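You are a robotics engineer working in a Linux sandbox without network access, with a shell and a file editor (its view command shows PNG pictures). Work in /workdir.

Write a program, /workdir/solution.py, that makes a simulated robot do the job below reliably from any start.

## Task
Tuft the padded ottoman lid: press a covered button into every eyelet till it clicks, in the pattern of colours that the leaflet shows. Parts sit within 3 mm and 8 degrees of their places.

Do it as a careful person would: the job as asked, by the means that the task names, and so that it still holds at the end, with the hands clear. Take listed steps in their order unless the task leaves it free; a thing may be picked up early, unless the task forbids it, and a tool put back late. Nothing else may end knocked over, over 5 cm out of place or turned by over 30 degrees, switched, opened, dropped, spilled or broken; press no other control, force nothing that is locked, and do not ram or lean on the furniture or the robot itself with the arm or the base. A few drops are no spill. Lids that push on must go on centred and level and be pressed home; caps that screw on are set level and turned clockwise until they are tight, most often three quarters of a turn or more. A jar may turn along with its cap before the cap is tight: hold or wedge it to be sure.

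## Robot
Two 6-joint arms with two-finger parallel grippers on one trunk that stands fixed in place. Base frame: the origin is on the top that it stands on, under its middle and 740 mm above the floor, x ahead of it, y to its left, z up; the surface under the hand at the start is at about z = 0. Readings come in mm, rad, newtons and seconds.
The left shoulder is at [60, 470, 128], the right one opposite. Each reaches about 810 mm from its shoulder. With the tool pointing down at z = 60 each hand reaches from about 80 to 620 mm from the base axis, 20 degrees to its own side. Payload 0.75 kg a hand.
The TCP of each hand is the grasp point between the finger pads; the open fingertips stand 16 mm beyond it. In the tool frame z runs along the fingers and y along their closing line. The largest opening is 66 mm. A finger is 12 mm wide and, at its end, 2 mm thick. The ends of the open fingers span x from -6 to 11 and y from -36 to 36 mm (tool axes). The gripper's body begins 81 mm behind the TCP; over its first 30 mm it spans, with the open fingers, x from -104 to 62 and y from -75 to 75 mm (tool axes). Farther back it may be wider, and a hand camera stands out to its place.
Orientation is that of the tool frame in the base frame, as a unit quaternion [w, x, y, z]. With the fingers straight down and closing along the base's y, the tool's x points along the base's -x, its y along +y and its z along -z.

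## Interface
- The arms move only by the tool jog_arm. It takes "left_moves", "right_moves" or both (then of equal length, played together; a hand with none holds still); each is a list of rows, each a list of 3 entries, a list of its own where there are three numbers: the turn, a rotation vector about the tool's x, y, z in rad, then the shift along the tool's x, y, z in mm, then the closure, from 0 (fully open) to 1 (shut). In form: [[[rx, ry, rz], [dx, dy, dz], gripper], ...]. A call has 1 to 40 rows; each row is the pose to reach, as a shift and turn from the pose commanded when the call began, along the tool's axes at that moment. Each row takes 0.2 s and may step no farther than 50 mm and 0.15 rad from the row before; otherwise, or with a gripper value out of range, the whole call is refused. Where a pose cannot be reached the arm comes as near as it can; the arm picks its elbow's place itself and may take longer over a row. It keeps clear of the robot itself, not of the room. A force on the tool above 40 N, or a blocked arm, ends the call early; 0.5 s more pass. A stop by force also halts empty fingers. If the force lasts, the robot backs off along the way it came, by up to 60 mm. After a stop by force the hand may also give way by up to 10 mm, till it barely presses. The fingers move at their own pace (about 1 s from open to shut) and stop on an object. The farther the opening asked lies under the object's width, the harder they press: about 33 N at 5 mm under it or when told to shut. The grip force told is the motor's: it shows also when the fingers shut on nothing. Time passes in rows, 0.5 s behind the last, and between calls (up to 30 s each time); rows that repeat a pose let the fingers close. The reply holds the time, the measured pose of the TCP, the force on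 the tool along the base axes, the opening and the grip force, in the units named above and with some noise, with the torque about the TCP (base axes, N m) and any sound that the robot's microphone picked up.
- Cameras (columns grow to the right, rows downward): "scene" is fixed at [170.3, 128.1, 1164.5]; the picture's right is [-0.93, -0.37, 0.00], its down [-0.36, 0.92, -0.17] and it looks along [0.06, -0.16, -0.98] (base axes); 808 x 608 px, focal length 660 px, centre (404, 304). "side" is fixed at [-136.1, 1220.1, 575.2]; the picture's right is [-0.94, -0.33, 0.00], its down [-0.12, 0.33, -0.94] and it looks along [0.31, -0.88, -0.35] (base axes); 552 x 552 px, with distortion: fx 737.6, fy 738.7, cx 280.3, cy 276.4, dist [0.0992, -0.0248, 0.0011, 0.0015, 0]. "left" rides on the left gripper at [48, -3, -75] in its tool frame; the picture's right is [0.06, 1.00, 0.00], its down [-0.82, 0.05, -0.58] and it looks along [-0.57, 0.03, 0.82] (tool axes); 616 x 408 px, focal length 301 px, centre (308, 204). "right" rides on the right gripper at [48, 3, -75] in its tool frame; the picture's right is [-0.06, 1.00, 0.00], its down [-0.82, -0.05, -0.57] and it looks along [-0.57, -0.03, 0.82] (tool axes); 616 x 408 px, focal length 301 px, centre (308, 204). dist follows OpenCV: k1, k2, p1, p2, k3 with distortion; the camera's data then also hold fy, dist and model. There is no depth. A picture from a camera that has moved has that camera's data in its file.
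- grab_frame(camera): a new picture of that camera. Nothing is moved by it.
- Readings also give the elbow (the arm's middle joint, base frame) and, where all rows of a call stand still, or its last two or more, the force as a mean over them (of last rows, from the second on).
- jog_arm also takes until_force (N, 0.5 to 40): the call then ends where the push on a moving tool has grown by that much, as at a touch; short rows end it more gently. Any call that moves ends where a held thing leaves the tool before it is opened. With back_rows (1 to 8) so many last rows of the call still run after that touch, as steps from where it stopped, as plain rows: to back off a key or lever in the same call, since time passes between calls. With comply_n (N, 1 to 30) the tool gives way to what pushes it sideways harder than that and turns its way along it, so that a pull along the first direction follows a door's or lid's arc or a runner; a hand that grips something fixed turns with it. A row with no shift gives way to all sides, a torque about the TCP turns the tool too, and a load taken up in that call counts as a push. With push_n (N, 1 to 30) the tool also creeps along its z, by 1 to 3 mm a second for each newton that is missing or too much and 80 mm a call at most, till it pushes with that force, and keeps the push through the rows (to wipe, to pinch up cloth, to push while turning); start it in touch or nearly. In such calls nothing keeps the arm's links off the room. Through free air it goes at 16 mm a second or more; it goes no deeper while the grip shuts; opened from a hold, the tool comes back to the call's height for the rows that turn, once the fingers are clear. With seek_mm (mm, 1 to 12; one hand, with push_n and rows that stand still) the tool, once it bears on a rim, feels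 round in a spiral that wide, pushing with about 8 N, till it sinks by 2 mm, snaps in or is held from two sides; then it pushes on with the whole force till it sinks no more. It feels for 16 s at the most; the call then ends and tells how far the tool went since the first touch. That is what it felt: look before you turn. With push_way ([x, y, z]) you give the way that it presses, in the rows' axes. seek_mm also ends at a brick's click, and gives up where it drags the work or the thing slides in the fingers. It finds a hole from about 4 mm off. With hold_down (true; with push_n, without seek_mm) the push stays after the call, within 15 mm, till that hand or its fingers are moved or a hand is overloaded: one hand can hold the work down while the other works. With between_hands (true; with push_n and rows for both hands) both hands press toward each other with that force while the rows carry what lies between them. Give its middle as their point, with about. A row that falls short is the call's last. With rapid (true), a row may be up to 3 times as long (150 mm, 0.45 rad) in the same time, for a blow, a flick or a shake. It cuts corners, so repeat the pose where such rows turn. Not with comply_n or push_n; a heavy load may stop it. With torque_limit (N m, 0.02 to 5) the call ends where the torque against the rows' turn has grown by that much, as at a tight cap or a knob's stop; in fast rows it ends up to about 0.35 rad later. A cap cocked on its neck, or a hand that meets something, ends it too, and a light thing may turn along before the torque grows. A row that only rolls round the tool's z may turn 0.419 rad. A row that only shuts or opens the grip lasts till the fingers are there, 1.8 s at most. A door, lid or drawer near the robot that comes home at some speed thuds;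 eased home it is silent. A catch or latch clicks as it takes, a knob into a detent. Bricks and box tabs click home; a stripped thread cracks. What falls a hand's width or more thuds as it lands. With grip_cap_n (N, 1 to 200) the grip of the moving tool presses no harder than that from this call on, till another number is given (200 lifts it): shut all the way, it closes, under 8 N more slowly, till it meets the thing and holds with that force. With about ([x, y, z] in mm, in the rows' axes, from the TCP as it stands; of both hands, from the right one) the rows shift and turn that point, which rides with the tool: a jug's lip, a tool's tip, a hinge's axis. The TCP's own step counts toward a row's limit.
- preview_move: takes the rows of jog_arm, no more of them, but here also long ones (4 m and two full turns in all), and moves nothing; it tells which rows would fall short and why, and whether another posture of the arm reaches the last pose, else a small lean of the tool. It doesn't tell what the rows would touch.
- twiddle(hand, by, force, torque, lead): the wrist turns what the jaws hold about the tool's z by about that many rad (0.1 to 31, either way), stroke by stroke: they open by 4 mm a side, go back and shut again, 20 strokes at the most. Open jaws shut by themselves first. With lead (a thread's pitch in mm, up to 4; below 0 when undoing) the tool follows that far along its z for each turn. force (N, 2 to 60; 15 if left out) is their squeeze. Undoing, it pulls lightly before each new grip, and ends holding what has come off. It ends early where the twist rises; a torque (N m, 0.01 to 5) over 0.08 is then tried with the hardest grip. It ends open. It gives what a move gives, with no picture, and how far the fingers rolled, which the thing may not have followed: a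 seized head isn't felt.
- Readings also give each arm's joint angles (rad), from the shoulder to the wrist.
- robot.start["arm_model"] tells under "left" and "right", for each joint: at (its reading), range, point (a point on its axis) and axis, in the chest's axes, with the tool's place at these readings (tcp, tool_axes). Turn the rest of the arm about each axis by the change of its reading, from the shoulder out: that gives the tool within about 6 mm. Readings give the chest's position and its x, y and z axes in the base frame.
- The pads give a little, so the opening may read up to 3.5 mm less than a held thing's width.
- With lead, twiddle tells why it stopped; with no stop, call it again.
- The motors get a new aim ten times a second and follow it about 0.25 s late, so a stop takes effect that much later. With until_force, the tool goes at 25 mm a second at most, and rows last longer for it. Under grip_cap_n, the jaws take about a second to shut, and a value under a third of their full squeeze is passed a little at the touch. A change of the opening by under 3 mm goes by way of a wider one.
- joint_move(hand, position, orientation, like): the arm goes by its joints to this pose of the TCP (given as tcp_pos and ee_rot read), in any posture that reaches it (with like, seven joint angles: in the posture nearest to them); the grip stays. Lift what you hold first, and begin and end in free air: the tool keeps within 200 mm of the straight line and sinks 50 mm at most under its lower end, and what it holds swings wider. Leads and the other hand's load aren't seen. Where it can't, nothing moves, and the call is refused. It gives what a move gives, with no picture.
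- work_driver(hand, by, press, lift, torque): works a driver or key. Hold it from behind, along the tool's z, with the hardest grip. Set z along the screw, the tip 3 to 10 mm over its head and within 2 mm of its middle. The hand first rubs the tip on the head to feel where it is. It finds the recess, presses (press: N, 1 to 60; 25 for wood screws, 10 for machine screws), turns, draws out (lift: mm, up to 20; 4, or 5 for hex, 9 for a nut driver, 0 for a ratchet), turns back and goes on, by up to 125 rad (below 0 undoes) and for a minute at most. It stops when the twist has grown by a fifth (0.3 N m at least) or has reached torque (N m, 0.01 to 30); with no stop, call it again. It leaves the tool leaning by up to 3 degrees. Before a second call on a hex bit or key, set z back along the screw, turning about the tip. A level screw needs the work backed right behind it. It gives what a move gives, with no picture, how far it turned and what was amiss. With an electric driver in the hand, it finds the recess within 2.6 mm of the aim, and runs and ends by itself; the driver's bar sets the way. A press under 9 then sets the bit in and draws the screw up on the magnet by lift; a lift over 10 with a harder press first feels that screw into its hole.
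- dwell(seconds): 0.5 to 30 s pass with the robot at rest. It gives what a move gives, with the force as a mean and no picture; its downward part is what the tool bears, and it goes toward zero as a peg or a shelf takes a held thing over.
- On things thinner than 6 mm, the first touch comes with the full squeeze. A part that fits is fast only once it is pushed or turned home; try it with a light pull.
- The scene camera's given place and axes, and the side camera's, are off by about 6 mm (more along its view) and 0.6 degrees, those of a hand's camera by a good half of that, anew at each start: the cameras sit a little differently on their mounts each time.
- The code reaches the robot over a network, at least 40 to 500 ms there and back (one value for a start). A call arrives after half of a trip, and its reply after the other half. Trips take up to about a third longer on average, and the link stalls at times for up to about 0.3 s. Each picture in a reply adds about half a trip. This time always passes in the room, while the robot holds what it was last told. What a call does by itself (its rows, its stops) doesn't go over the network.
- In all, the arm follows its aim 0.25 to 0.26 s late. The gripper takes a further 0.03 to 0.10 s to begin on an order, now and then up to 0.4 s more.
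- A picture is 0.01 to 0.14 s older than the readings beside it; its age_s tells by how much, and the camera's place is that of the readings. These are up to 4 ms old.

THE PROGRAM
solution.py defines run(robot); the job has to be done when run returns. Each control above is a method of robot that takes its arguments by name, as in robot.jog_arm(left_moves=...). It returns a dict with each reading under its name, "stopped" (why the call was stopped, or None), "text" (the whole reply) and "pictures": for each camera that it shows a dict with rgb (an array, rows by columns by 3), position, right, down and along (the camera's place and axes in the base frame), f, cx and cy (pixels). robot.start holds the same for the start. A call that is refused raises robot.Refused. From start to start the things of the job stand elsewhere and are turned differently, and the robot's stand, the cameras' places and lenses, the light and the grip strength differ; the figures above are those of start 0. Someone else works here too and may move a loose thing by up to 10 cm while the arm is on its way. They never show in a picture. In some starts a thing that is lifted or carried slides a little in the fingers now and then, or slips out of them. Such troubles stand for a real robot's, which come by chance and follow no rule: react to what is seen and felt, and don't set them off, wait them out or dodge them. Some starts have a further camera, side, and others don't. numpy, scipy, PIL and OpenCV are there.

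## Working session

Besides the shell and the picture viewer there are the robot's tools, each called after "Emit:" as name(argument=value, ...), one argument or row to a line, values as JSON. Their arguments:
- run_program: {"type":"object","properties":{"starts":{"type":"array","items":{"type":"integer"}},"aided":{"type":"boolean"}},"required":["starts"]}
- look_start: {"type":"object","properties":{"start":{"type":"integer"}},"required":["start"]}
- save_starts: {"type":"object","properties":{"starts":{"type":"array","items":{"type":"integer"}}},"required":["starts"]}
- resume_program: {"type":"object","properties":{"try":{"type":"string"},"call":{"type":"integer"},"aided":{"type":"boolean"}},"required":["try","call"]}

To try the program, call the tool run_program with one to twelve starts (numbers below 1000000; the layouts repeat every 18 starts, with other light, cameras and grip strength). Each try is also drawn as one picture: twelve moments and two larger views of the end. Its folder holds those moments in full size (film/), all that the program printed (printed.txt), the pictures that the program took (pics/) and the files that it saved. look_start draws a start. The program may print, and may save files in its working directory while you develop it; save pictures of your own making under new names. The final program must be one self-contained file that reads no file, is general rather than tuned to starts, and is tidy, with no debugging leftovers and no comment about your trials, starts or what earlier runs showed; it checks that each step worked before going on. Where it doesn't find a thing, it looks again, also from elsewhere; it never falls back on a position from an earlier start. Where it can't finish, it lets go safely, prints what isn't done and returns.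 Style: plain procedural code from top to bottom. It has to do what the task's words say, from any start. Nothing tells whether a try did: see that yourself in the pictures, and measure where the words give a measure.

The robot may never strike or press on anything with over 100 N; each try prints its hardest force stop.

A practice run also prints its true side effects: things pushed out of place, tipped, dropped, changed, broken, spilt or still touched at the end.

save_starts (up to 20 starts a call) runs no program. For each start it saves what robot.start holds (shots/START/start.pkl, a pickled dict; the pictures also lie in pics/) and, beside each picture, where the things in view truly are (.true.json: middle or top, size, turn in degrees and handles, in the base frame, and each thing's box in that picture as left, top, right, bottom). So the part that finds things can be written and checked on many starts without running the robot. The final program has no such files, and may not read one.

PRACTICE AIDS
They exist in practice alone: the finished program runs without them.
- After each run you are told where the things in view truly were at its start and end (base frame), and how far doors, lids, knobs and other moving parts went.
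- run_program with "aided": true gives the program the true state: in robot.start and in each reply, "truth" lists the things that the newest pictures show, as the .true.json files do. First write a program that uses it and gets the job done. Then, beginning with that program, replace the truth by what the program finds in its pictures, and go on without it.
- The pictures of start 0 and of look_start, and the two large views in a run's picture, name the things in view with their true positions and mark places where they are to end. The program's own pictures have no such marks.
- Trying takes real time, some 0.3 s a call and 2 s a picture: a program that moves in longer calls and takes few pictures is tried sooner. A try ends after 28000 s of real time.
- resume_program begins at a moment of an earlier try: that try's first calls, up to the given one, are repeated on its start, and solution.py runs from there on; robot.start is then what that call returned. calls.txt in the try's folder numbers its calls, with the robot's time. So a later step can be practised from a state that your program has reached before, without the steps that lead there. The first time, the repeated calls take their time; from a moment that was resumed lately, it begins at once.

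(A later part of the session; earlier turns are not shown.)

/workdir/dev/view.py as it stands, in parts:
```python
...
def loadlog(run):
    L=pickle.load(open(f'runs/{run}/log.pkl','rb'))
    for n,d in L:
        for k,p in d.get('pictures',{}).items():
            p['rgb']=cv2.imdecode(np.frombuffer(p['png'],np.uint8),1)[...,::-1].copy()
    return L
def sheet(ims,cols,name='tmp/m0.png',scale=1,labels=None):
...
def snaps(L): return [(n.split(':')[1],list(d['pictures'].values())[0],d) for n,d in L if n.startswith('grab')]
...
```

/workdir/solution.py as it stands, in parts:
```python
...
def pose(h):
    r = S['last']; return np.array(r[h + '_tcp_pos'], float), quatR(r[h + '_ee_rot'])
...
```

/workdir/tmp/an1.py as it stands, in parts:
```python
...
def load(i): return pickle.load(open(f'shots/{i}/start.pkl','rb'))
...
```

View /workdir/start0/pics/000_scene.png

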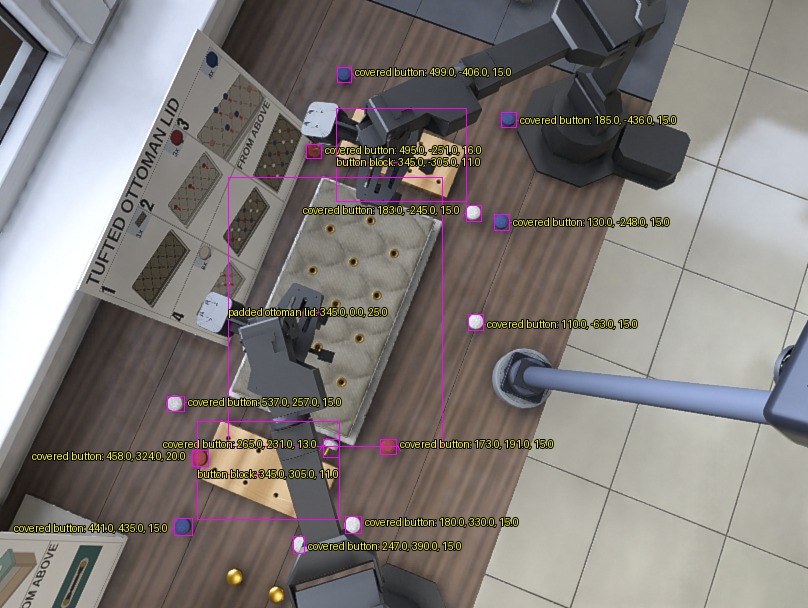

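```bash
cd /workdir; python3 -c "
import sys; sys.path.insert(0,'dev')
from view import *
for r in ['003_start0','005_start0','006_start0']:
    print(r,[x[0] for x in snaps(loadlog(r))])
s=snaps(loadlog('005_start0'))
sheet([x[1]['rgb'] for x in s][:12],3,labels=[x[0] for x in s][:12])
s=snaps(loadlog('006_start0'))
s=[x for x in s if x[0] in ('leaf1','leaf2','park','rcal0')]
sheet([x[1]['rgb'] for x in s],2,name='tmp/m1.png',labels=[x[0] for x in s])
"
```

```text
003_start0 ['a', 'b', 'a2', 'c', 'd', 'e', 'f', 'g', 'h', 'i', 'j', 'k', 'k2', 'k3', 'l', 'm', 'n', 'o', 'p', 'q', 'r', 's']
005_start0 ['hover', 'down', 'held', 'up', 'over', 'near', 'in76', 'in72', 'in68', 'in64', 'open', 'up2', 'near2', 'p1', 'p3', 'p5', 'end']
006_start0 ['park', 'parkside', 'lcal0', 'lcal1', 'lcal2', 'lcal3', 'lcal4', 'lcal5', 'lcal6', 'lcal7', 'rcal0', 'rcal1', 'rcal2', 'rcal3', 'rcal4', 'rcal5', 'rcal6', 'rcal7', 'leaf1', 'leaf2', 'g1', 'g2', 'g2side', 'g3', 'g4', 'g0']
```

View /workdir/tmp/m0.png

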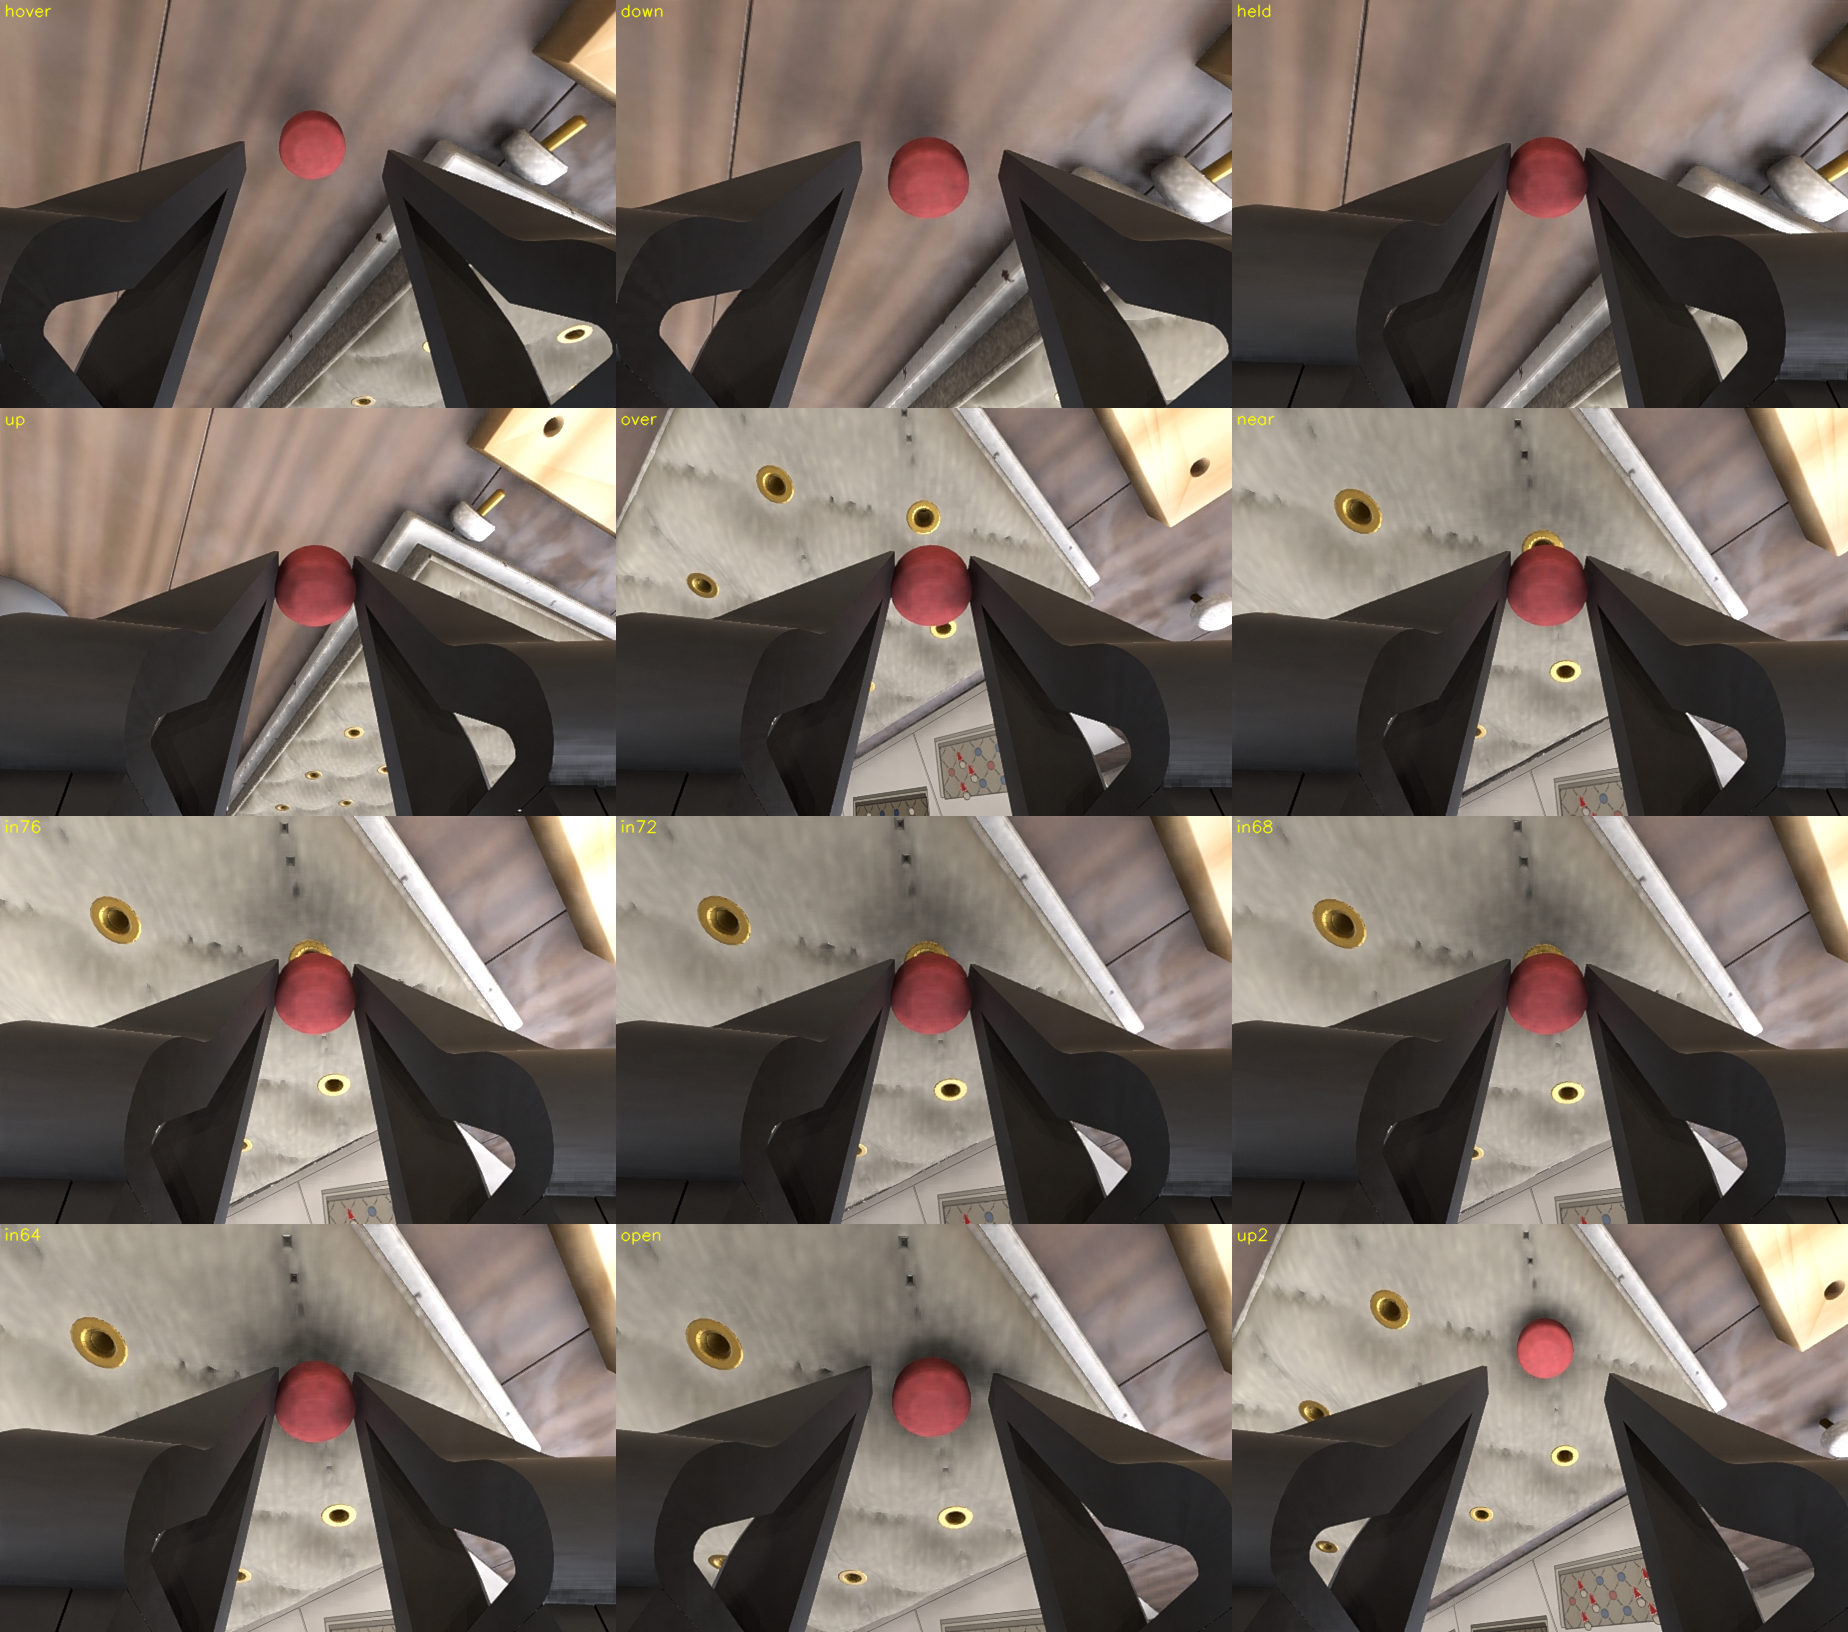

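View /workdir/tmp/m1.png

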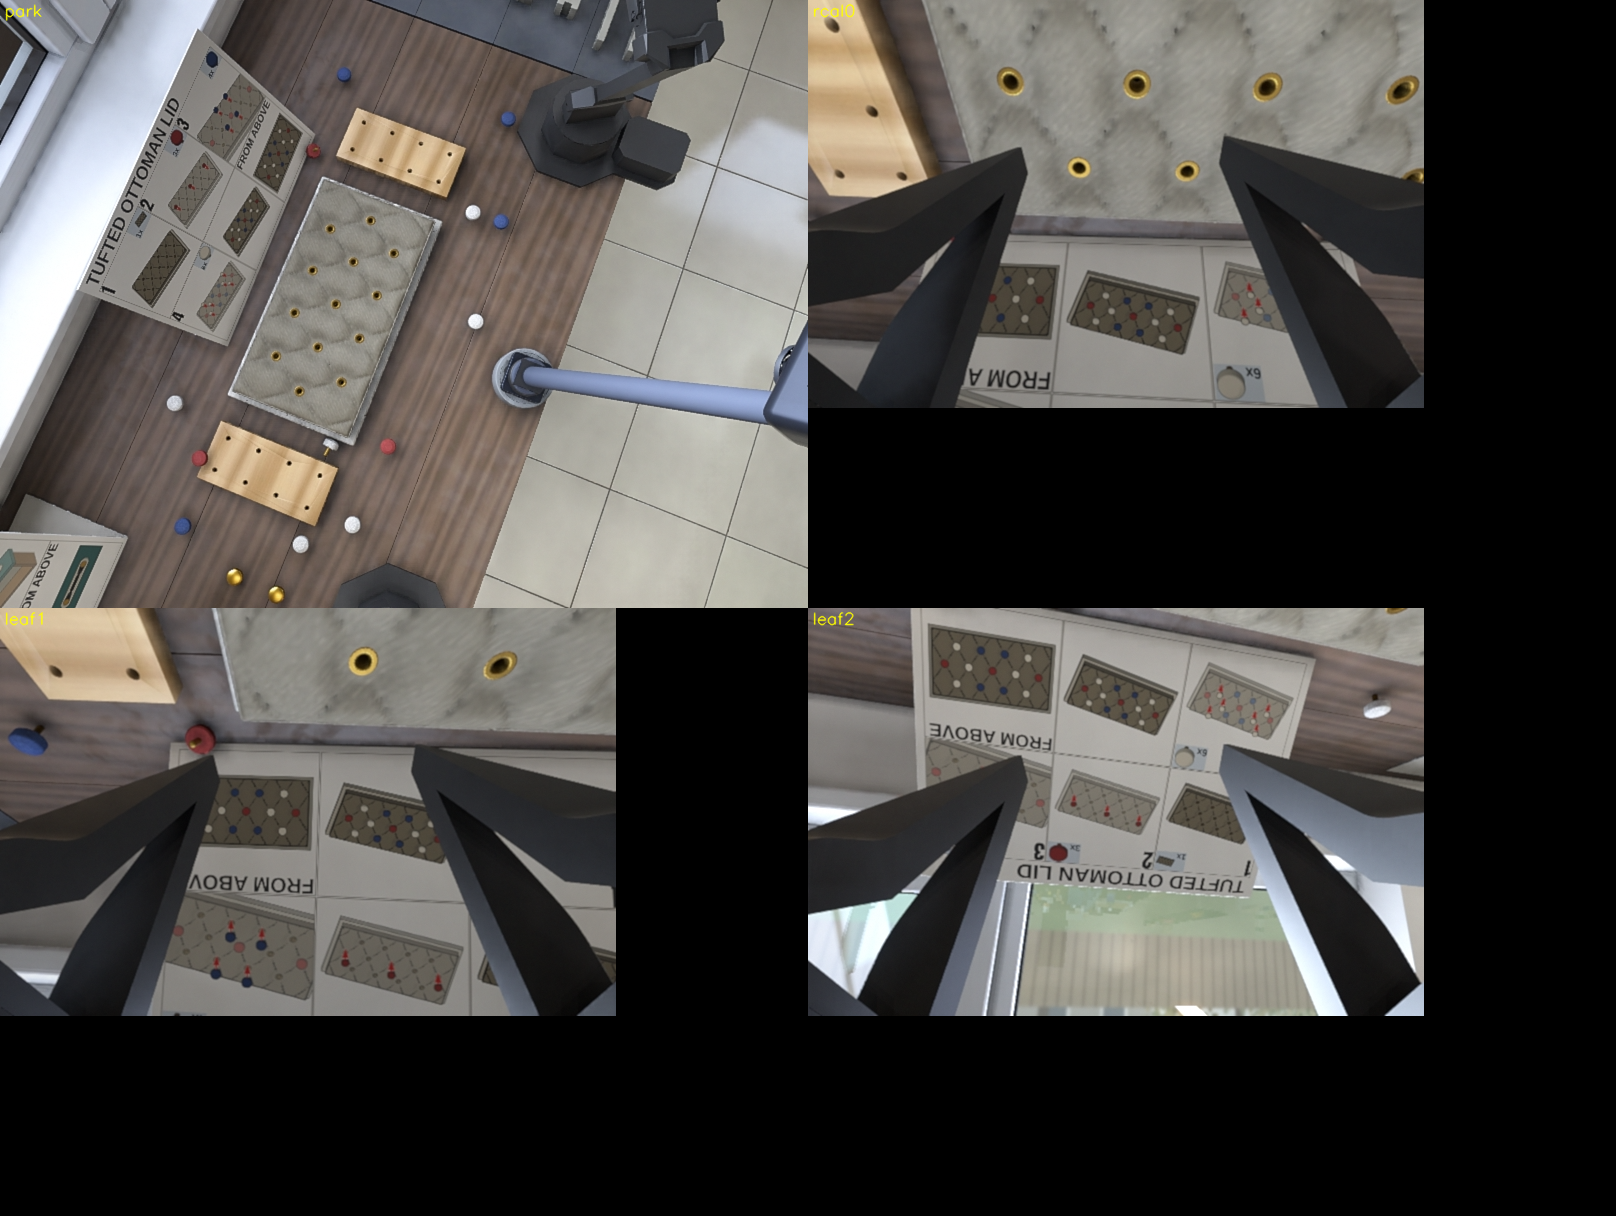

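```bash
cd /workdir; cat > tmp/t1.py <<'E'
import pickle, json, glob, numpy as np
np.set_printoptions(precision=1, suppress=True, linewidth=170)
from scipy.spatial.transform import Rotation as Rot
def Rz(a): return Rot.from_euler('z',a).as_matrix()
def Ry(a): return Rot.from_euler('y',a).as_matrix()
for k in range(18):
    s=pickle.load(open(f'shots/{k}/start.pkl','rb'))
    o=[]
    for h,sg in (('left',-1),('right',1)):
        q=np.array(s[h+'_joint angles'])[[0,1,3,4,5,6]]
        R=Rz(sg*q[0])@Ry(q[1]+q[2])@Rz(sg*q[3])@Ry(q[4])@Rz(sg*q[5])
        w=np.array([60,-sg*470,128])+Rz(sg*q[0])@[305.9*np.sin(q[1]+.1958)+300*np.sin(q[1]+q[2]),0,305.9*np.cos(q[1]+.1958)+300*np.cos(q[1]+q[2])]
        o.append((np.array(s[h+'_tcp_pos']),w+199.75*R[:,2]-s[h+'_tcp_pos']))
    T={}
    for f in glob.glob(f'shots/{k}/pics/*.true.json'):
        j=json.load(open(f))
        for t in (j if isinstance(j,list) else j.get('things',j)):
            T[(t['name'],tuple(t['centre']))]=t
    print(k,o[0][0],o[0][1],o[1][0],o[1][1],np.array(s['pictures']['scene']['position']),round(s['pictures']['scene']['f']),sum(n=='covered button' for n,_ in T), sorted(set(n for n,_ in T)-{'covered button','button block','padded ottoman lid'}))
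print([k for k in s if k not in('pictures',)])
E
python3 tmp/t1.py
```

```text
0 [338.   99.3 224. ] [-0.1 -0.2  0.2] [ 304.  -179.6  257. ] [0.1 0.  0.4] [ 170.3  128.1 1164.5] 660 13 []
1 [344.5  73.  223.2] [-0.2  0.1  0.1] [ 395.9 -470.9  220.7] [ 0.   0.5 -0.2] [ 356.9  -18.6 1506. ] 725 13 ['leaflet']
2 [302.3 183.  254.5] [ 0.2  0.1 -0.3] [338.1 -99.2 223.5] [ 0.4 -0.3  0.2] [  37.7   32.2 1161.7] 694 13 []
3 [340.4  92.1 246.5] [ 0.1  0.2 -0.4] [ 313.3 -161.6  226.1] [-0.3  0.2  0.5] [ -52.4  -99.5 1414.2] 835 13 []
4 [308.1 283.1 330. ] [-0.1 -0.1 -0.1] [351.2 -33.1 223.4] [-0.1 -0.1  0.5] [ -52.4  -65.4 1113.8] 656 13 ['leaflet']
5 [313.3 161.9 225. ] [-0.1 -0.1 -0.7] [340.4 -91.8 223.8] [-0.1 -0.2 -0.2] [ 538.7 -107.2 1438.5] 835 13 []
6 [340.6  91.  248.1] [-0.4 -0.5  0.3] [ 278.9 -217.5  326.7] [-0.1  0.1 -0. ] [ 222.7 -111.1 1126.6] 589 13 []
7 [383.6 236.6 224.3] [ 0.2 -0.2 -0.2] [351.7 -36.2 223.2] [-0.2 -0.1 -0. ] [ -61.9  218.7 1447.5] 771 13 ['leaflet']
8 [315.8 156.2 224.4] [-0.1 -0.6 -0.4] [279.6 -71.  255.9] [ 0.3 -0.2 -0.1] [ 428.4   60.  1126.4] 737 13 []
9 [325.1 136.8 224.8] [-0.2 -0.5  0.1] [340.3 -91.3 224.4] [-0.1  0.2  0.6] [ 549.4  228.3 1429.3] 835 13 []
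10 [357.8 215.2 225.1] [ 0.2 -0.3  0.5] [ 332.  -118.6  224.1] [-0.5  0.1 -0.1] [-116.1  144.5 1472.9] 835 13 []
11 [349.9  43.3 223.3] [-0.4 -0.4  0.3] [ 395.5 -471.   217.4] [-0.4 -0.1 -0.5] [ 232.5 -169.  1453.5] 727 13 []
12 [322.3 143.4 224.4] [-0.5  0.   0. ] [ 335.6 -109.1  256.8] [-0.4 -0.3  0.1] [  41.6   81.6 1071.7] 675 13 ['leaflet']
13 [322.7 141.1 224.8] [0.5 0.6 0.1] [ 318.9 -150.8  224.6] [ 0.1 -0.1  0.2] [  35.7  -67.9 1150.6] 565 13 []
14 [351.9 223.8 225.8] [-0.2 -0.  -0.1] [ 395.4 -470.8  220.7] [ 0.1 -0.2  0.2] [ 189.1  115.9 1138.2] 620 13 []
15 [327.6 130.1 224.2] [-0.1  0.1  0.2] [ 310.4 -167.8  289.2] [ 0.3 -0.2 -0.5] [ 529.2 -186.8 1074.2] 590 13 []
16 [306.9 175.2 260.5] [-0.  -0.2  0.4] [ 337.5 -103.7  224. ] [-0.1  0.2  0.4] [ 185.5 -110.1 1513.1] 733 13 ['leaflet']
17 [282.7 213.1 304.6] [-0.2 -0.   0.1] [342.8 -82.1 223.6] [-0.4  0.2  0.3] [-131.8  211.2 1438.7] 835 13 ['leaflet']
['stopped', 'text', 'time_s', 'left_tcp_pos', 'left_ee_rot', 'left_wrist_force', 'left_moment', 'left_finger_gap', 'left_gripper_force', 'left_joint angles', 'left_elbow', 'right_tcp_pos', 'right_ee_rot', 'right_wrist_force', 'right_moment', 'right_finger_gap', 'right_gripper_force', 'right_joint angles', 'right_elbow', 'chest position', 'chest axes', 'arm_model']
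```

```bash
cd /workdir; cat > dev/p1_base.py <<'E'
"""Tufts the ottoman lid: a covered button goes into every eyelet, as the leaflet shows.

Lengths are in mm and angles in rad. A button's pose is the middle of its head's rim and
its axis, which points from the head to the tip of the stem.
"""
import itertools
from types import SimpleNamespace

import cv2
import numpy as np
from scipy.ndimage import map_coordinates
from scipy.optimize import least_squares, linear_sum_assignment, minimize
from scipy.spatial.transform import Rotation

DEG = np.pi / 180
UP = np.array([0.0, 0.0, 1.0])

# The robot.
SHOULDER = np.array([60.0, 470.0, 128.0])
UPPER_ARM, FOREARM, WRIST_TO_TCP, ARM_KINK = 305.9, 300.0, 199.75, 0.1958
JOINT_MIN = np.array([-2.9, -1.7, 0.55, -2.0, 0.35, -2.95])
JOINT_MAX = np.array([2.9, 1.18, 2.98, 2.0, 2.14, 2.95])
FULL_GAP = 66.0
FINGERTIP = np.array([0.0, 0.0, 16.0])
CAMERA_PLACE = {"left": [48.0, -3.0, -75.0], "right": [48.0, 3.0, -75.0]}
CAMERA_TURN = {"left": [-28.08, -26.45, 83.6], "right": [-26.85, -28.5, 90.22]}
# Upright cylinders (x, y, radius, top) round the trunk and the feet of the arms.
ROBOT_POSTS = [(0, 0, 52, 55), (-5, 0, 28, 2000)] + [
    (60, y, radius, top) for y in (-470, 470) for radius, top in ((105, 15), (64, 80), (58, 195))]

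# The parts.
LID_SIZE = (234.0, 424.0, 50.0)
EYELET_Z, EYELET_RADIUS = 42.5, 9.0
EYELETS = np.array([(x, y, EYELET_Z) for x in (-60, 0, 60)
                    for y in ((-120, -40, 40, 120) if x else (-160, -80, 0, 80, 160))])
BLOCK_SIZE = (215.0, 100.0, 22.0)
LEAFLET_WIDTH, LEAFLET_DEPTH, LEAFLET_HEIGHT, LEAFLET_LEAN = 420.0, 193.0, 265.0, 28 * DEG
HEAD_RADIUS, STEM_RADIUS, UNDERSIDE, STEM_TIP = 13.0, 3.0, 5.7, 21.7


# ---------------------------------------------------------------- geometry

def length(v):
    return np.linalg.norm(v, axis=-1)


def unit(v):
    return v / np.maximum(length(v), 1e-9)[..., None]


def angle(a, b):
    return np.arccos(np.clip(np.sum(unit(a) * unit(b), -1), -1, 1))


def turn(vector):
    return Rotation.from_rotvec(vector).as_matrix()


def rot_y(a):
    c, s, o = np.cos(a), np.sin(a), np.zeros(np.shape(a))
    return np.stack([c, o, s, o, o + 1, o, -s, o, c], -1).reshape(o.shape + (3, 3))


def rot_z(a):
    c, s, o = np.cos(a), np.sin(a), np.zeros(np.shape(a))
    return np.stack([c, -s, o, s, c, o, o, o, o + 1], -1).reshape(o.shape + (3, 3))


def grid(*values):
    """Every combination of the values, as one flat array for each."""
    return [g.ravel() for g in np.meshgrid(*values, indexing="ij")]


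def tool_axes(heading, lean):
    """The tool pointing down, then leaning so that the fingers point toward the heading."""
    return rot_z(heading) @ rot_y(np.pi - lean)


def placed(points, pose):
    """Points of a thing that stands on the table at pose (x, y, yaw)."""
    return points @ rot_z(pose[2]).T + [pose[0], pose[1], 0.0]


def seen_from(points, pose):
    return (points - np.array([pose[0], pose[1], 0.0])) @ rot_z(pose[2])


# ---------------------------------------------------------------- the arms' kinematics

def new_arm(name):
    sign = -1.0 if name == "left" else 1.0
    return SimpleNamespace(
        name=name, sign=sign, shoulder=SHOULDER * [1, -sign, 1], q=None, aim=None,
        gap=FULL_GAP, asked_gap=FULL_GAP, force=np.zeros(3), held=None, errors=np.zeros(18),
        eye=np.array(CAMERA_PLACE[name]), eye_axes=turn(np.array(CAMERA_TURN[name]) * DEG))


def forward(arm, q):
    """TCP, tool axes and elbow as the motors would tell them at joint angles q."""
    swing = rot_z(arm.sign * q[..., 0])
    elbow = arm.shoulder + UPPER_ARM * (swing @ rot_y(q[..., 1] + ARM_KINK))[..., 2]
    fore = swing @ rot_y(q[..., 1] + q[..., 2])
    axes = fore @ rot_z(arm.sign * q[..., 3]) @ rot_y(q[..., 4]) @ rot_z(arm.sign * q[..., 5])
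    return elbow + FOREARM * fore[..., 2] + WRIST_TO_TCP * axes[..., 2], axes, elbow


def inverse(arm, tcp, axes):
    """Joint angles for a pose, elbow up; the arm lies straight where it is out of reach."""
    wrist = tcp - WRIST_TO_TCP * axes[..., 2] - arm.shoulder
    swing = np.arctan2(wrist[..., 1], wrist[..., 0])
    bend = np.arccos(np.clip((length(wrist) ** 2 - UPPER_ARM ** 2 - FOREARM ** 2)
                             / (2 * UPPER_ARM * FOREARM), -1, 1))
    upper = (np.arctan2(length(wrist[..., :2]), wrist[..., 2])
             - np.arctan2(FOREARM * np.sin(bend), UPPER_ARM + FOREARM * np.cos(bend)))
    rest = np.swapaxes(rot_z(swing) @ rot_y(upper + bend), -1, -2) @ axes
    return np.stack([arm.sign * swing, upper - ARM_KINK, bend + ARM_KINK,
                     arm.sign * np.arctan2(rest[..., 1, 2], rest[..., 0, 2]),
                     np.arccos(np.clip(rest[..., 2, 2], -1, 1)),
                     arm.sign * np.arctan2(rest[..., 2, 1], -rest[..., 2, 0])], -1)


def weight_lever(q):
    """How the hand's height changes with each joint, which is the load of its weight."""
    pitch = q[..., 1] + q[..., 2]
    cp, sp, c3, s3, c4, s4 = (f(a) for a in (pitch, q[..., 3], q[..., 4])
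                              for f in (np.cos, np.sin))
    elbow = -FOREARM * sp - 70 * (sp * c4 + cp * c3 * s4)
    shoulder = elbow - UPPER_ARM * np.sin(q[..., 1] + ARM_KINK)
    return np.stack([0 * cp, shoulder, elbow, 70 * sp * s3 * s4,
                     -70 * (cp * s4 + sp * c3 * c4), 0 * cp], -1) / 400


def joint_errors(errors, q):
    """The errors of an arm are 6 joint offsets, 6 sags, its foot's shift, its camera's turn."""
    return errors[:6] + errors[6:12] * weight_lever(q)


def true_pose(arm, q, errors=None):
    """TCP, tool axes and elbow where they truly are when the motors tell q."""
    errors = arm.errors if errors is None else errors
    tcp, axes, elbow = forward(arm, q + joint_errors(errors, q))
    return tcp + errors[12:15], axes, elbow + errors[12:15]


def joints_for(arm, tcp, axes):
    """What the motors must tell for the tool truly to be at a pose."""
    q = inverse(arm, tcp - arm.errors[12:15], axes)
    return q - joint_errors(arm.errors, q - joint_errors(arm.errors, q))


def strain(q):
    """A cost that rises near the joints' limits and is infinite beyond them."""
    spare = np.minimum(q - JOINT_MIN, JOINT_MAX - q)
    cost = np.sum(np.clip(1 - spare / 0.3, 0, 1) ** 2, -1) + 0.3 * q[..., 3] ** 2
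    return np.where(spare.min(-1) < 0, np.inf, cost + 0.05 * q[..., 5] ** 2)


def bearing(arm, point):
    return np.arctan2(point[1] - arm.shoulder[1], point[0] - arm.shoulder[0])


# ---------------------------------------------------------------- keeping clear

def hand_spheres(gap):
    """The gripper as spheres (x, y, z, radius) in the tool frame, margins included."""
    spheres = []
    for z in (16, 9, 2, -6, -16, -28, -40, -55, -70):
        back = np.interp(z, (-70, -40, 6, 16), (-20, -24, -8, -6))
        front = np.interp(z, (-70, -40, 6, 16), (20, 30, 11, 6))
        thick = np.interp(z, (-70, -50, -30, -5, 16), (29, 29, 24, 12, 2))
        margin = np.interp(z, (-40, 16), (5, 0))
        outline = ((back, 0), (front, 0), (back, thick), (front, thick), (0, thick))
        spheres += [(x, side * (gap / 2 + y), z, margin) for side in (-1, 1) for x, y in outline]
    spheres += [(x * (1.6 if abs(y) < 30 else 1), y, z, 7)
                for x in (-22, 22) for y in range(-78, 79, 26) for z in (-72, -102)]
    spheres += [(53, 0, -83, 19), (-65, 0, -100, 25)]
    spheres += [(x, y, z, 7) for x, z in ((-100, -95), (-108, -138)) for y in (-22, 0, 22)]
    return np.array(spheres + [(0, 0, z, 42) for z in (-120, -160, -200)], float)


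def wedge(pose, faces):
    """A convex solid from its faces (normal, a point on it), standing at the pose."""
    normals = np.array([normal for normal, _ in faces], float) @ rot_z(pose[2]).T
    return normals, np.sum(normals * placed(np.array([p for _, p in faces], float), pose), 1)


def box(pose, size):
    sides = np.array([(1, 0, 0), (-1, 0, 0), (0, 1, 0), (0, -1, 0), (0, 0, 1)])
    return wedge(pose, [(n, n * size * [0.5, 0.5, 1]) for n in sides])


def obstacles(job, but=None):
    """The solids and upright cylinders that stand on the table, without the button `but`."""
    half = LEAFLET_WIDTH / 2
    solids = [box(job.lid, LID_SIZE)] + [box(pose, BLOCK_SIZE) for pose in job.blocks]
    solids.append(wedge(job.leaflet, [
        ((-np.cos(LEAFLET_LEAN), 0, np.sin(LEAFLET_LEAN)), (-4, 0, 0)),
        ((0, 1, 0), (0, half + 3, 0)), ((0, -1, 0), (0, -half - 3, 0)),
        ((1, 0, 0), (LEAFLET_DEPTH, 0, 0)), (UP, (0, 0, LEAFLET_HEIGHT + 5))]))
    posts = ROBOT_POSTS + job.clutter
    posts += [(*b.centre[:2], HEAD_RADIUS + 2, b.centre[2] + 10) for b in job.loose if b is not but]
    posts += [(*p[:2], HEAD_RADIUS, EYELET_Z + 12) for p in placed(EYELETS, job.lid)[job.seated]]
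    return solids, posts


def room_at(points, things):
    """How far points are from the nearest obstacle; the table itself is not counted."""
    solids, posts = things
    x, y, z = np.moveaxis(points, -1, 0)
    room = np.min([np.max([n[0] * x + n[1] * y + n[2] * z - d for n, d in zip(*solid)], 0)
                   for solid in solids], 0)
    for px, py, radius, top in posts:
        room = np.minimum(room, np.maximum(np.hypot(x - px, y - py) - radius, z - top))
    return room


def clearance(arm, q, things, gap, load=None):
    """For each posture, the least room that hand, forearm and load have round them."""
    spheres = hand_spheres(gap)
    if load is not None:
        spheres = np.vstack([spheres, (*load.centre, HEAD_RADIUS + 1),
                             (*(load.centre + STEM_TIP * load.axis), STEM_RADIUS)])
    tcp, axes, elbow = true_pose(arm, q)
    wrist = tcp - WRIST_TO_TCP * axes[..., 2]
    forearm = np.stack([wrist + part * (elbow - wrist) for part in (0.2, 0.4, 0.6, 0.8)], -2)
    points = np.concatenate(
        [tcp[..., None, :] + spheres[:, :3] @ np.swapaxes(axes, -1, -2), forearm], -2)
    room = np.minimum(room_at(points, things), points[..., 2])
    return (room - np.r_[spheres[:, 3], [45] * 4]).min(-1)


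def pose_cost(arm, q, things, gap, least, ample, load=None):
    """Strain and tightness of postures; infinite with less room than `least`."""
    cost = strain(q)
    fit = np.isfinite(cost)
    if fit.any():
        room = clearance(arm, q[fit], things, gap, load)
        tight = np.clip((ample - room) / (ample - least), 0, 1)
        cost[fit] += np.where(room < least, np.inf, 3 * tight ** 2)
    return cost


# ---------------------------------------------------------------- moving

def read_pose(reply, arm):
    w, x, y, z = reply[arm.name + "_ee_rot"]
    return np.array(reply[arm.name + "_tcp_pos"], float), Rotation.from_quat([x, y, z, w]).as_matrix()


def take_readings(job, reply):
    for arm in job.arms:
        arm.q = inverse(arm, *read_pose(reply, arm))
        arm.gap = reply[arm.name + "_finger_gap"]
        arm.force = np.array(reply[arm.name + "_wrist_force"], float)


def rows_for(arm, path):
    """jog_arm's rows for a path of joint angles, from the pose last commanded."""
    tcp, axes, _ = forward(arm, np.array(path))
    turns = Rotation.from_matrix(arm.aim[1].T @ axes).as_rotvec()
    shifts = (tcp - arm.aim[0]) @ arm.aim[1]
    closure = float(np.clip(1 - arm.asked_gap / FULL_GAP, 0, 1))
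    return [[t.tolist(), s.tolist(), closure] for t, s in zip(turns, shifts)]


def play(job, arm, path, **guard):
    """Sends a path in as few calls as can be; gives the last reply."""
    while True:
        rows = rows_for(arm, path[:40])
        rows = list(itertools.takewhile(lambda row: length(row[0]) < 2.0, rows))
        before = arm.aim[0]
        reply = job.robot.jog_arm(**{arm.name + "_moves": rows}, **guard)
        take_readings(job, reply)
        arm.aim, path = forward(arm, path[len(rows) - 1])[:2], path[len(rows):]
        if "on the row's line" in reply["text"]:
            way = unit(arm.aim[0] - before)
            arm.aim = before + way * (way @ (read_pose(reply, arm)[0] - before)), arm.aim[1]
        elif "measured one" in reply["text"] or "out of reach" in reply["text"]:
            arm.aim = read_pose(reply, arm)
        elif path and not reply["stopped"]:
            continue
        job.aim_lost |= {arm.name} if reply["stopped"] or "out of reach" in reply["text"] else set()
        return reply


def leg(arm, start, end, pace):
    """Joint angles from after `start` up to `end`, the TCP going `pace` mm a row at most."""
    tcp, axes, _ = forward(arm, np.linspace(start, end, 9))
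    turns = Rotation.from_matrix(np.swapaxes(axes[:-1], 1, 2) @ axes[1:]).magnitude()
    rows = max(8 * length(np.diff(tcp, axis=0)).max() / pace, 8 * turns.max() / 0.115,
               np.abs(end - start).max() / 0.13, 1)
    return list(np.linspace(start, end, int(np.ceil(rows)) + 1)[1:])


def lead(q, travel):
    """How far the command must lie beyond q for the soft joints to come to rest there."""
    lever = weight_lever(q)
    friction = np.array([0.002, 0.012 * abs(lever[1]), 0.006, 0.003, 0.004, 0.003])
    return [0, 0.0145, 0.012, 0, 0.005, 0] * lever + friction * np.clip(travel / 0.004, -1, 1)


def move(job, arm, stops, pace=44.0, **guard):
    """Takes the arm through the postures `stops`; gives the reply."""
    path, last = [inverse(arm, *arm.aim)], arm.q
    for q in stops:
        path += leg(arm, path[-1], q + lead(q, q - last), pace)
        last = q
    return play(job, arm, path[1:], **guard)


def set_gap(job, arm, gap):
    arm.asked_gap = gap
    return play(job, arm, [inverse(arm, *arm.aim)])


def ways_out(arm, q):
    """The posture itself, and postures above it and drawn back toward the shoulder."""
    tcp, axes, _ = true_pose(arm, q)
    rise, back = grid((0, 45, 100, 190), (0, 70, 160))
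    inward = unit((arm.shoulder - tcp) * [1, 1, 0])
    out = joints_for(arm, tcp + np.outer(rise, UP) + np.outer(back, inward), axes[None].repeat(12, 0))
    return [q] + list(out[1:][np.isfinite(strain(out[1:]))])


def route(job, arm, goal):
    """The shortest list of postures that takes the arm to the goal clear of everything."""
    things, gap = obstacles(job), max(arm.gap, arm.asked_gap)
    ends = np.array([arm.q, goal])
    end_room = clearance(arm, ends, things, gap, arm.held)
    options = [[arm.q, a, b, goal] for a in ways_out(arm, arm.q) for b in ways_out(arm, goal)]
    options.sort(key=lambda stops: length(np.diff(true_pose(arm, np.array(stops))[0], axis=0)).sum())
    best, best_spare = None, -np.inf
    for stops in options:
        path = np.array([q for a, b in zip(stops, stops[1:]) for q in leg(arm, a, b, 22)])
        along = np.cumsum(length(np.diff(true_pose(arm, np.vstack([arm.q, path]))[0], axis=0)))
        wanted = np.minimum(end_room[0] + 0.2 * along, end_room[1] + 0.2 * (along[-1] - along))
        spare = (clearance(arm, path, things, gap, arm.held) - np.minimum(wanted - 5, 30)).min()
        if spare > best_spare:
            best, best_spare = stops, spare
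        if spare >= 0:
            break
    return [b for a, b in zip(best, best[1:]) if a is not b] if best_spare > -12 else None


def travel(job, arm, goal, gap=None):
    """Takes the arm to a posture by a clear route; tells whether it got there."""
    arm.asked_gap = arm.asked_gap if gap is None else gap
    stops = route(job, arm, goal)
    if stops is None:
        return False
    reply = move(job, arm, stops)
    return not reply["stopped"] and np.abs(arm.q - goal).max() < 0.06


def park(job, arm):
    """Takes the arm out to its own side, high up, where it hides nothing."""
    tcp = arm.shoulder + [125, -arm.sign * 216, 172]
    axes = tool_axes(bearing(arm, tcp), 0.0)
    goal = inverse(arm, tcp, axes)
    if np.abs(arm.q - goal).max() > 0.1 and not travel(job, arm, goal, FULL_GAP):
        return False
    if arm.name in job.aim_lost:
        x, y, z, w = Rotation.from_matrix(axes).as_quat().tolist()
        take_readings(job, job.robot.joint_move(hand=arm.name, position=tcp.tolist(),
                                                orientation=[w, x, y, z]))
        arm.aim = tcp, axes
        job.aim_lost.remove(arm.name)
    return True


# ---------------------------------------------------------------- cameras

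def mount(arm, errors):
    """The hand camera's place and axes in the tool frame."""
    twist = turn(errors[15:18])
    return FINGERTIP + twist @ (arm.eye - FINGERTIP), twist @ arm.eye_axes


def hand_camera(arm, view, errors=None):
    """The view with the place and axes that the camera truly had."""
    errors = arm.errors if errors is None else errors
    tcp, axes, _ = true_pose(arm, view.q, errors)
    eye, eye_axes = mount(arm, errors)
    return SimpleNamespace(**{**vars(view), "place": tcp + axes @ eye, "axes": axes @ eye_axes})


def take_picture(job, name):
    picture = job.robot.grab_frame(camera=name)["pictures"][name]
    left, _, right = np.linalg.svd(np.array([picture[k] for k in ("right", "down", "along")]).T)
    return SimpleNamespace(rgb=np.asarray(picture["rgb"], np.float32), f=picture["f"],
                           middle=np.array([picture["cx"], picture["cy"]]),
                           place=np.array(picture["position"], float), axes=left @ right)


def hand_picture(job, arm):
    view = take_picture(job, arm.name)
    view.q, view.gap = arm.q, arm.gap
    return hand_camera(arm, view)


def project(view, points):
    local = (points - view.place) @ view.axes
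    return local[..., :2] / np.maximum(local[..., 2:], 1.0) * view.f + view.middle


def rays(view, pixels):
    flat = (pixels - view.middle) / view.f
    return unit(np.concatenate([flat, np.ones_like(flat[..., :1])], -1) @ view.axes.T)


def at_height(view, pixels, z):
    ray = rays(view, pixels)
    return view.place + ray * (z - view.place[2]) / np.minimum(ray[..., 2:], -1e-3)


def viewpoints(job, arm, target, distance, above=20 * DEG):
    """Postures that show the target from a distance, that far above the picture's middle."""
    heading, lean = grid(np.arange(-165, 166, 15) * DEG, np.arange(-30, 56, 5) * DEG)
    axes = tool_axes(heading + bearing(arm, target), lean)
    eye, eye_axes = mount(arm, arm.errors)
    sight = eye_axes @ [0, -np.sin(above), np.cos(above)]
    q = joints_for(arm, target - axes @ (eye + distance * sight), axes)
    cost = pose_cost(arm, q, obstacles(job), FULL_GAP, 22, 45)
    return SimpleNamespace(q=q, cost=cost, heading=heading, lean=lean, sight=axes @ sight)


def view_from(job, arm, options, dislike):
    """Goes to the best of the viewpoints and takes a picture; None if there is none."""
    cost = options.cost + dislike
    best = np.argmin(cost)
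    if not np.isfinite(cost[best]) or not travel(job, arm, options.q[best]):
        return None
    return hand_picture(job, arm)
E
cat > dev/p3_calib.py <<'E'


# ---------------------------------------------------------------- calibrating on the eyelets

def goldness(rgb):
    return ((rgb[..., 0] + rgb[..., 1]) / 2 - rgb[..., 2]) / (rgb.max(-1) + 15)


def find_rings(view):
    """The middles of the whole, free eyelet rings in a hand's picture."""
    gold = goldness(cv2.GaussianBlur(view.rgb, (0, 0), 0.7))
    height, width = gold.shape
    found = []
    for level in (0.3, 0.22, 0.38):
        mask = (gold > level).astype(np.uint8)
        for outline in cv2.findContours(mask, cv2.RETR_EXTERNAL, cv2.CHAIN_APPROX_NONE)[0]:
            x, y, w, h = cv2.boundingRect(outline)
            if len(outline) < 24 or min(x, y, width - x - w, height - y - h) < 1:
                continue
            middle, sizes, _ = cv2.fitEllipse(outline)
            rim = at_height(view, outline[:, 0].astype(float), EYELET_Z)
            radii = length(rim - rim.mean(0))
            if (abs(cv2.contourArea(outline) / (np.pi / 4 * sizes[0] * sizes[1]) - 1) < 0.03
                    and abs(radii.mean() / EYELET_RADIUS - 1) < 0.25
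                    and radii.std() < 0.1 * radii.mean()
                    and all(length(np.subtract(middle, other)) > 5 for other in found)):
                found.append(middle)
    return np.array(found).reshape(-1, 2)


def match_rings(view, pixels, lid, within):
    """Which eyelets the rings are, allowing a common shift: (eyelets, pixels, shift)."""
    offsets = (at_height(view, pixels, EYELET_Z)[:, None] - placed(EYELETS, lid))[..., :2]
    best, best_score = (np.zeros(0, int), pixels[:0], np.zeros(2)), -np.inf
    for shift in offsets[length(offsets) < within]:
        misses = length(offsets - shift)
        near = misses.min(1) < 0.15 * within + 4
        score = near.sum() - length(shift) / within
        if score > best_score:
            which = misses.argmin(1)[near]
            best, best_score = (which, pixels[near], offsets[near, which].mean(0)), score
    return best


def adjust(job, sightings, lid_guess):
    """Fits both arms' errors and the lid's pose to all ring sightings; gives the rms in px."""
    spread = np.r_[[0.035] * 6, [0.02] * 6, 1.5, 1.5, 3, [0.006] * 3]
    spread = np.r_[spread, spread, 15, 15, 0.03]
    prior = np.r_[np.zeros(36), lid_guess]

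    def misses(x):
        values = prior + x * spread
        errors = {arm.name: values[18 * k:18 * k + 18] for k, arm in enumerate(job.arms)}
        eyelets = placed(EYELETS, values[36:])
        return np.concatenate([
            (project(hand_camera(arm, view, errors[arm.name]), eyelets[which]) - pixels).ravel()
            for arm, view, which, pixels in sightings])

    def softened(x):
        return np.r_[2 * np.arcsinh(misses(x)), x]

    now = np.r_[job.arms[0].errors, job.arms[1].errors, job.lid]
    x = least_squares(lambda x: np.r_[misses(x) / 3, x], (now - prior) / spread, max_nfev=10).x
    x = least_squares(softened, x, max_nfev=25).x
    job.arms[0].errors, job.arms[1].errors, job.lid = np.split(prior + x * spread, [18, 36])
    return np.sqrt(np.mean(np.minimum(misses(x) ** 2, 25)))


# Where on the lid to look (toward the arm's own side), from how far, heading and lean.
LID_VIEWS = [((-20, 100), 175, 0, -5), ((-20, 90), 250, 55, 5), ((0, 0), 260, 25, 35),
             ((-30, 120), 240, 0, -25), ((-10, 60), 250, -60, 15), ((20, 110), 220, -105, -10),
             ((30, -40), 210, -15, 30)]


def calibrate(job):
    """Looks at the eyelets with both hands, to learn where the hands truly are."""
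    sightings, lid_guess, rms = [], job.lid, np.inf
    for arm in job.arms:
        for (x, y), distance, heading, lean in LID_VIEWS:
            target = placed(np.array([x, -arm.sign * y, EYELET_Z]), job.lid)
            options = viewpoints(job, arm, target, distance, 18 * DEG)
            view = view_from(job, arm, options,
                             np.abs(options.heading + arm.sign * heading * DEG) / (10 * DEG)
                             + np.abs(options.lean - lean * DEG) / (5 * DEG))
            if view is None:
                continue
            which, pixels, _ = match_rings(view, find_rings(view), job.lid, 35)
            if len(which) >= 2:
                sightings.append((arm, view, which, pixels))
                rms = adjust(job, sightings, lid_guess)
            print(arm.name, len(which), round(rms, 2), end='; ')
        park(job, arm)
    return rms
E
cat > dev/harness.py <<'E'


# ================================================================ dev harness
import pickle, time, traceback
np.set_printoptions(precision=2, suppress=True, linewidth=170)
LOG = []
def pack(rgb): return cv2.imencode('.png', np.asarray(rgb).astype(np.uint8)[..., ::-1])[1].tobytes()
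def note(tag, **kw):
    LOG.append(('note', dict(tag=tag, **kw)))
class Spy:
    def __init__(self, robot):
        self.r = robot; self.start = robot.start; self.Refused = robot.Refused; self.truth = {}; self.t = 0; self.n = 0
        self.keep('start', {}, robot.start)
    def keep(self, name, kw, r):
        d = {k: v for k, v in r.items() if k != 'pictures'}
        d['kw'] = kw; d['n'] = self.n
        d['pictures'] = {c: {**{k: v for k, v in p.items() if k != 'rgb'}, 'png': pack(p['rgb'])} for c, p in (r.get('pictures') or {}).items()}
        if 'truth' in r: self.truth = r['truth']
        self.t = r.get('time_s', self.t)
        LOG.append((name, d))
    def __getattr__(self, name):
        def f(**kw):
            r = getattr(self.r, name)(**kw); self.n += 1; self.keep(name, kw, r); return r
        return f
_move = move
def move(job, arm, stops, *a, **kw):
    q0 = arm.q; c0 = inverse(arm, *arm.aim)
    r = _move(job, arm, stops, *a, **kw)
    note('move', arm=arm.name, q0=q0, c0=c0, stops=np.array(stops), cmd=inverse(arm, *arm.aim), q=arm.q, stopped=r['stopped'], kw=kw)
    odd = [l for l in r['text'].split('\n') if not l.startswith(('left_', 'right_', 'time_s', 'chest', 'left joints', 'right joints'))]
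    if odd and not kw: print('   !!', arm.name, odd)
    return r
_hand_picture = hand_picture
def hand_picture(job, arm):
    v = _hand_picture(job, arm)
    note('view', arm=arm.name, index=len(LOG) - 1, errors=arm.errors.copy(), eye=arm.eye.copy(), lid=np.array(job.lid), **{k: x for k, x in vars(v).items() if k != 'rgb'})
    v.index = len(LOG) - 2
    return v
def dump(): pickle.dump(LOG, open('log.pkl', 'wb'))
E
cat > dev/c1.py <<'E'


def run(robot):
    spy = Spy(robot)
    try: collect(spy)
    except Exception: traceback.print_exc()
    dump()
def from_truth(job):
    T = job.robot.truth
    for t in T:
        if 'lid' in t['name']: job.lid = np.array([*t['centre'][:2], ((t['yaw'] + 90 + 90) % 180 - 90) * DEG])
        if t['name'] == 'leaflet' and abs(t['centre'][1]) < 300:
            yaw = ((t['yaw'] + 180) % 180 - 90) * DEG
            job.leaflet = np.array([t['centre'][0] - 96 * np.cos(yaw), t['centre'][1] - 96 * np.sin(yaw), yaw])
    job.blocks = [np.array([*t['centre'][:2], t['yaw'] * DEG]) for t in T if 'block' in t['name']]
    job.loose = [SimpleNamespace(centre=np.array(t['centre']) + [0, 0, 7], t=t) for t in T if t['name'] == 'covered button']
def collect(robot):
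    job = SimpleNamespace(robot=robot, arms=[new_arm('left'), new_arm('right')], aim_lost=set(), clutter=[(600, 600, 150, 270), (600, -650, 150, 270)], seated=np.zeros(13, bool), leaflet=np.array([485., -30, 0]))
    take_readings(job, robot.start)
    for arm in job.arms: arm.aim = read_pose(robot.start, arm)
    from_truth(job)
    job.aim_lost = {'left', 'right'}
    for arm in job.arms: print('park', park(job, arm))
    take_picture(job, 'scene'); note('scene'); from_truth(job)
    lid0 = job.lid
    calibrate(job)
    print('\nlid', job.lid - lid0, 't', robot.t)
    for arm in job.arms: print(arm.errors[:12] / DEG, arm.errors[12:15], arm.errors[15:] / DEG)
    for arm in job.arms[::-1]:
        if arm.name == 'right':
            for dist, up in ((230, 22), (300, 20)):
                target = placed(np.array([35., -140, 65]), job.leaflet)
                o = viewpoints(job, arm, target, dist, up * DEG)
                view_from(job, arm, o, angle(o.sight, placed(np.array([np.cos(LEAFLET_LEAN), 0, -np.sin(LEAFLET_LEAN)]), [0, 0, job.leaflet[2]])) / (5 * DEG)); note('leaf', leaflet=job.leaflet)
        mine = sorted([b for b in job.loose if b.centre[1] * arm.sign <= 0], key=lambda b: bearing(arm, b.centre))
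        for b in mine:
            o = viewpoints(job, arm, b.centre, 175)
            v = view_from(job, arm, o, angle(o.sight, -UP) / (8 * DEG) + np.abs(o.heading) / (60 * DEG))
            note('button', truth=b.t, kind=0, ok=v is not None)
            o = viewpoints(job, arm, b.centre, 150, 14 * DEG)
            v2 = view_from(job, arm, o, np.abs(o.lean - 22 * DEG) / (5 * DEG) + np.abs(o.heading) / (30 * DEG))
            note('button', truth=b.t, kind=1, ok=v2 is not None)
            if v is None or v2 is None: print('no view', b.centre, v is None, v2 is None)
        park(job, arm)
    print('t', robot.t)
E
cat dev/p1_base.py dev/p3_calib.py dev/harness.py dev/c1.py > solution.py
python3 - <<'E'
import pickle,numpy as np,json,glob,time
exec(open('/workdir/solution.py').read())
s=pickle.load(open('/workdir/shots/1/start.pkl','rb'))
T=json.load(open('/workdir/shots/1/pics/000_scene.true.json')) if glob.glob('/workdir/shots/1/pics/000_scene.true.json') else print(glob.glob('/workdir/shots/1/pics/*'))
print([t for t in T if t['name']!='covered button'])
a=new_arm('left'); p,R=read_pose(s,a); q=inverse(a,p,R); print(q,s['left_joint angles'],forward(a,q)[0]-p, forward(a,q)[2], s['left_elbow'])
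print(tool_axes(0.,0.),tool_axes(0.,0.3)[:,2], weight_lever(q))
E
```

```text
Traceback (most recent call last):
  File "<stdin>", line 5, in <module>
TypeError: string indices must be integers, not 'str'
```

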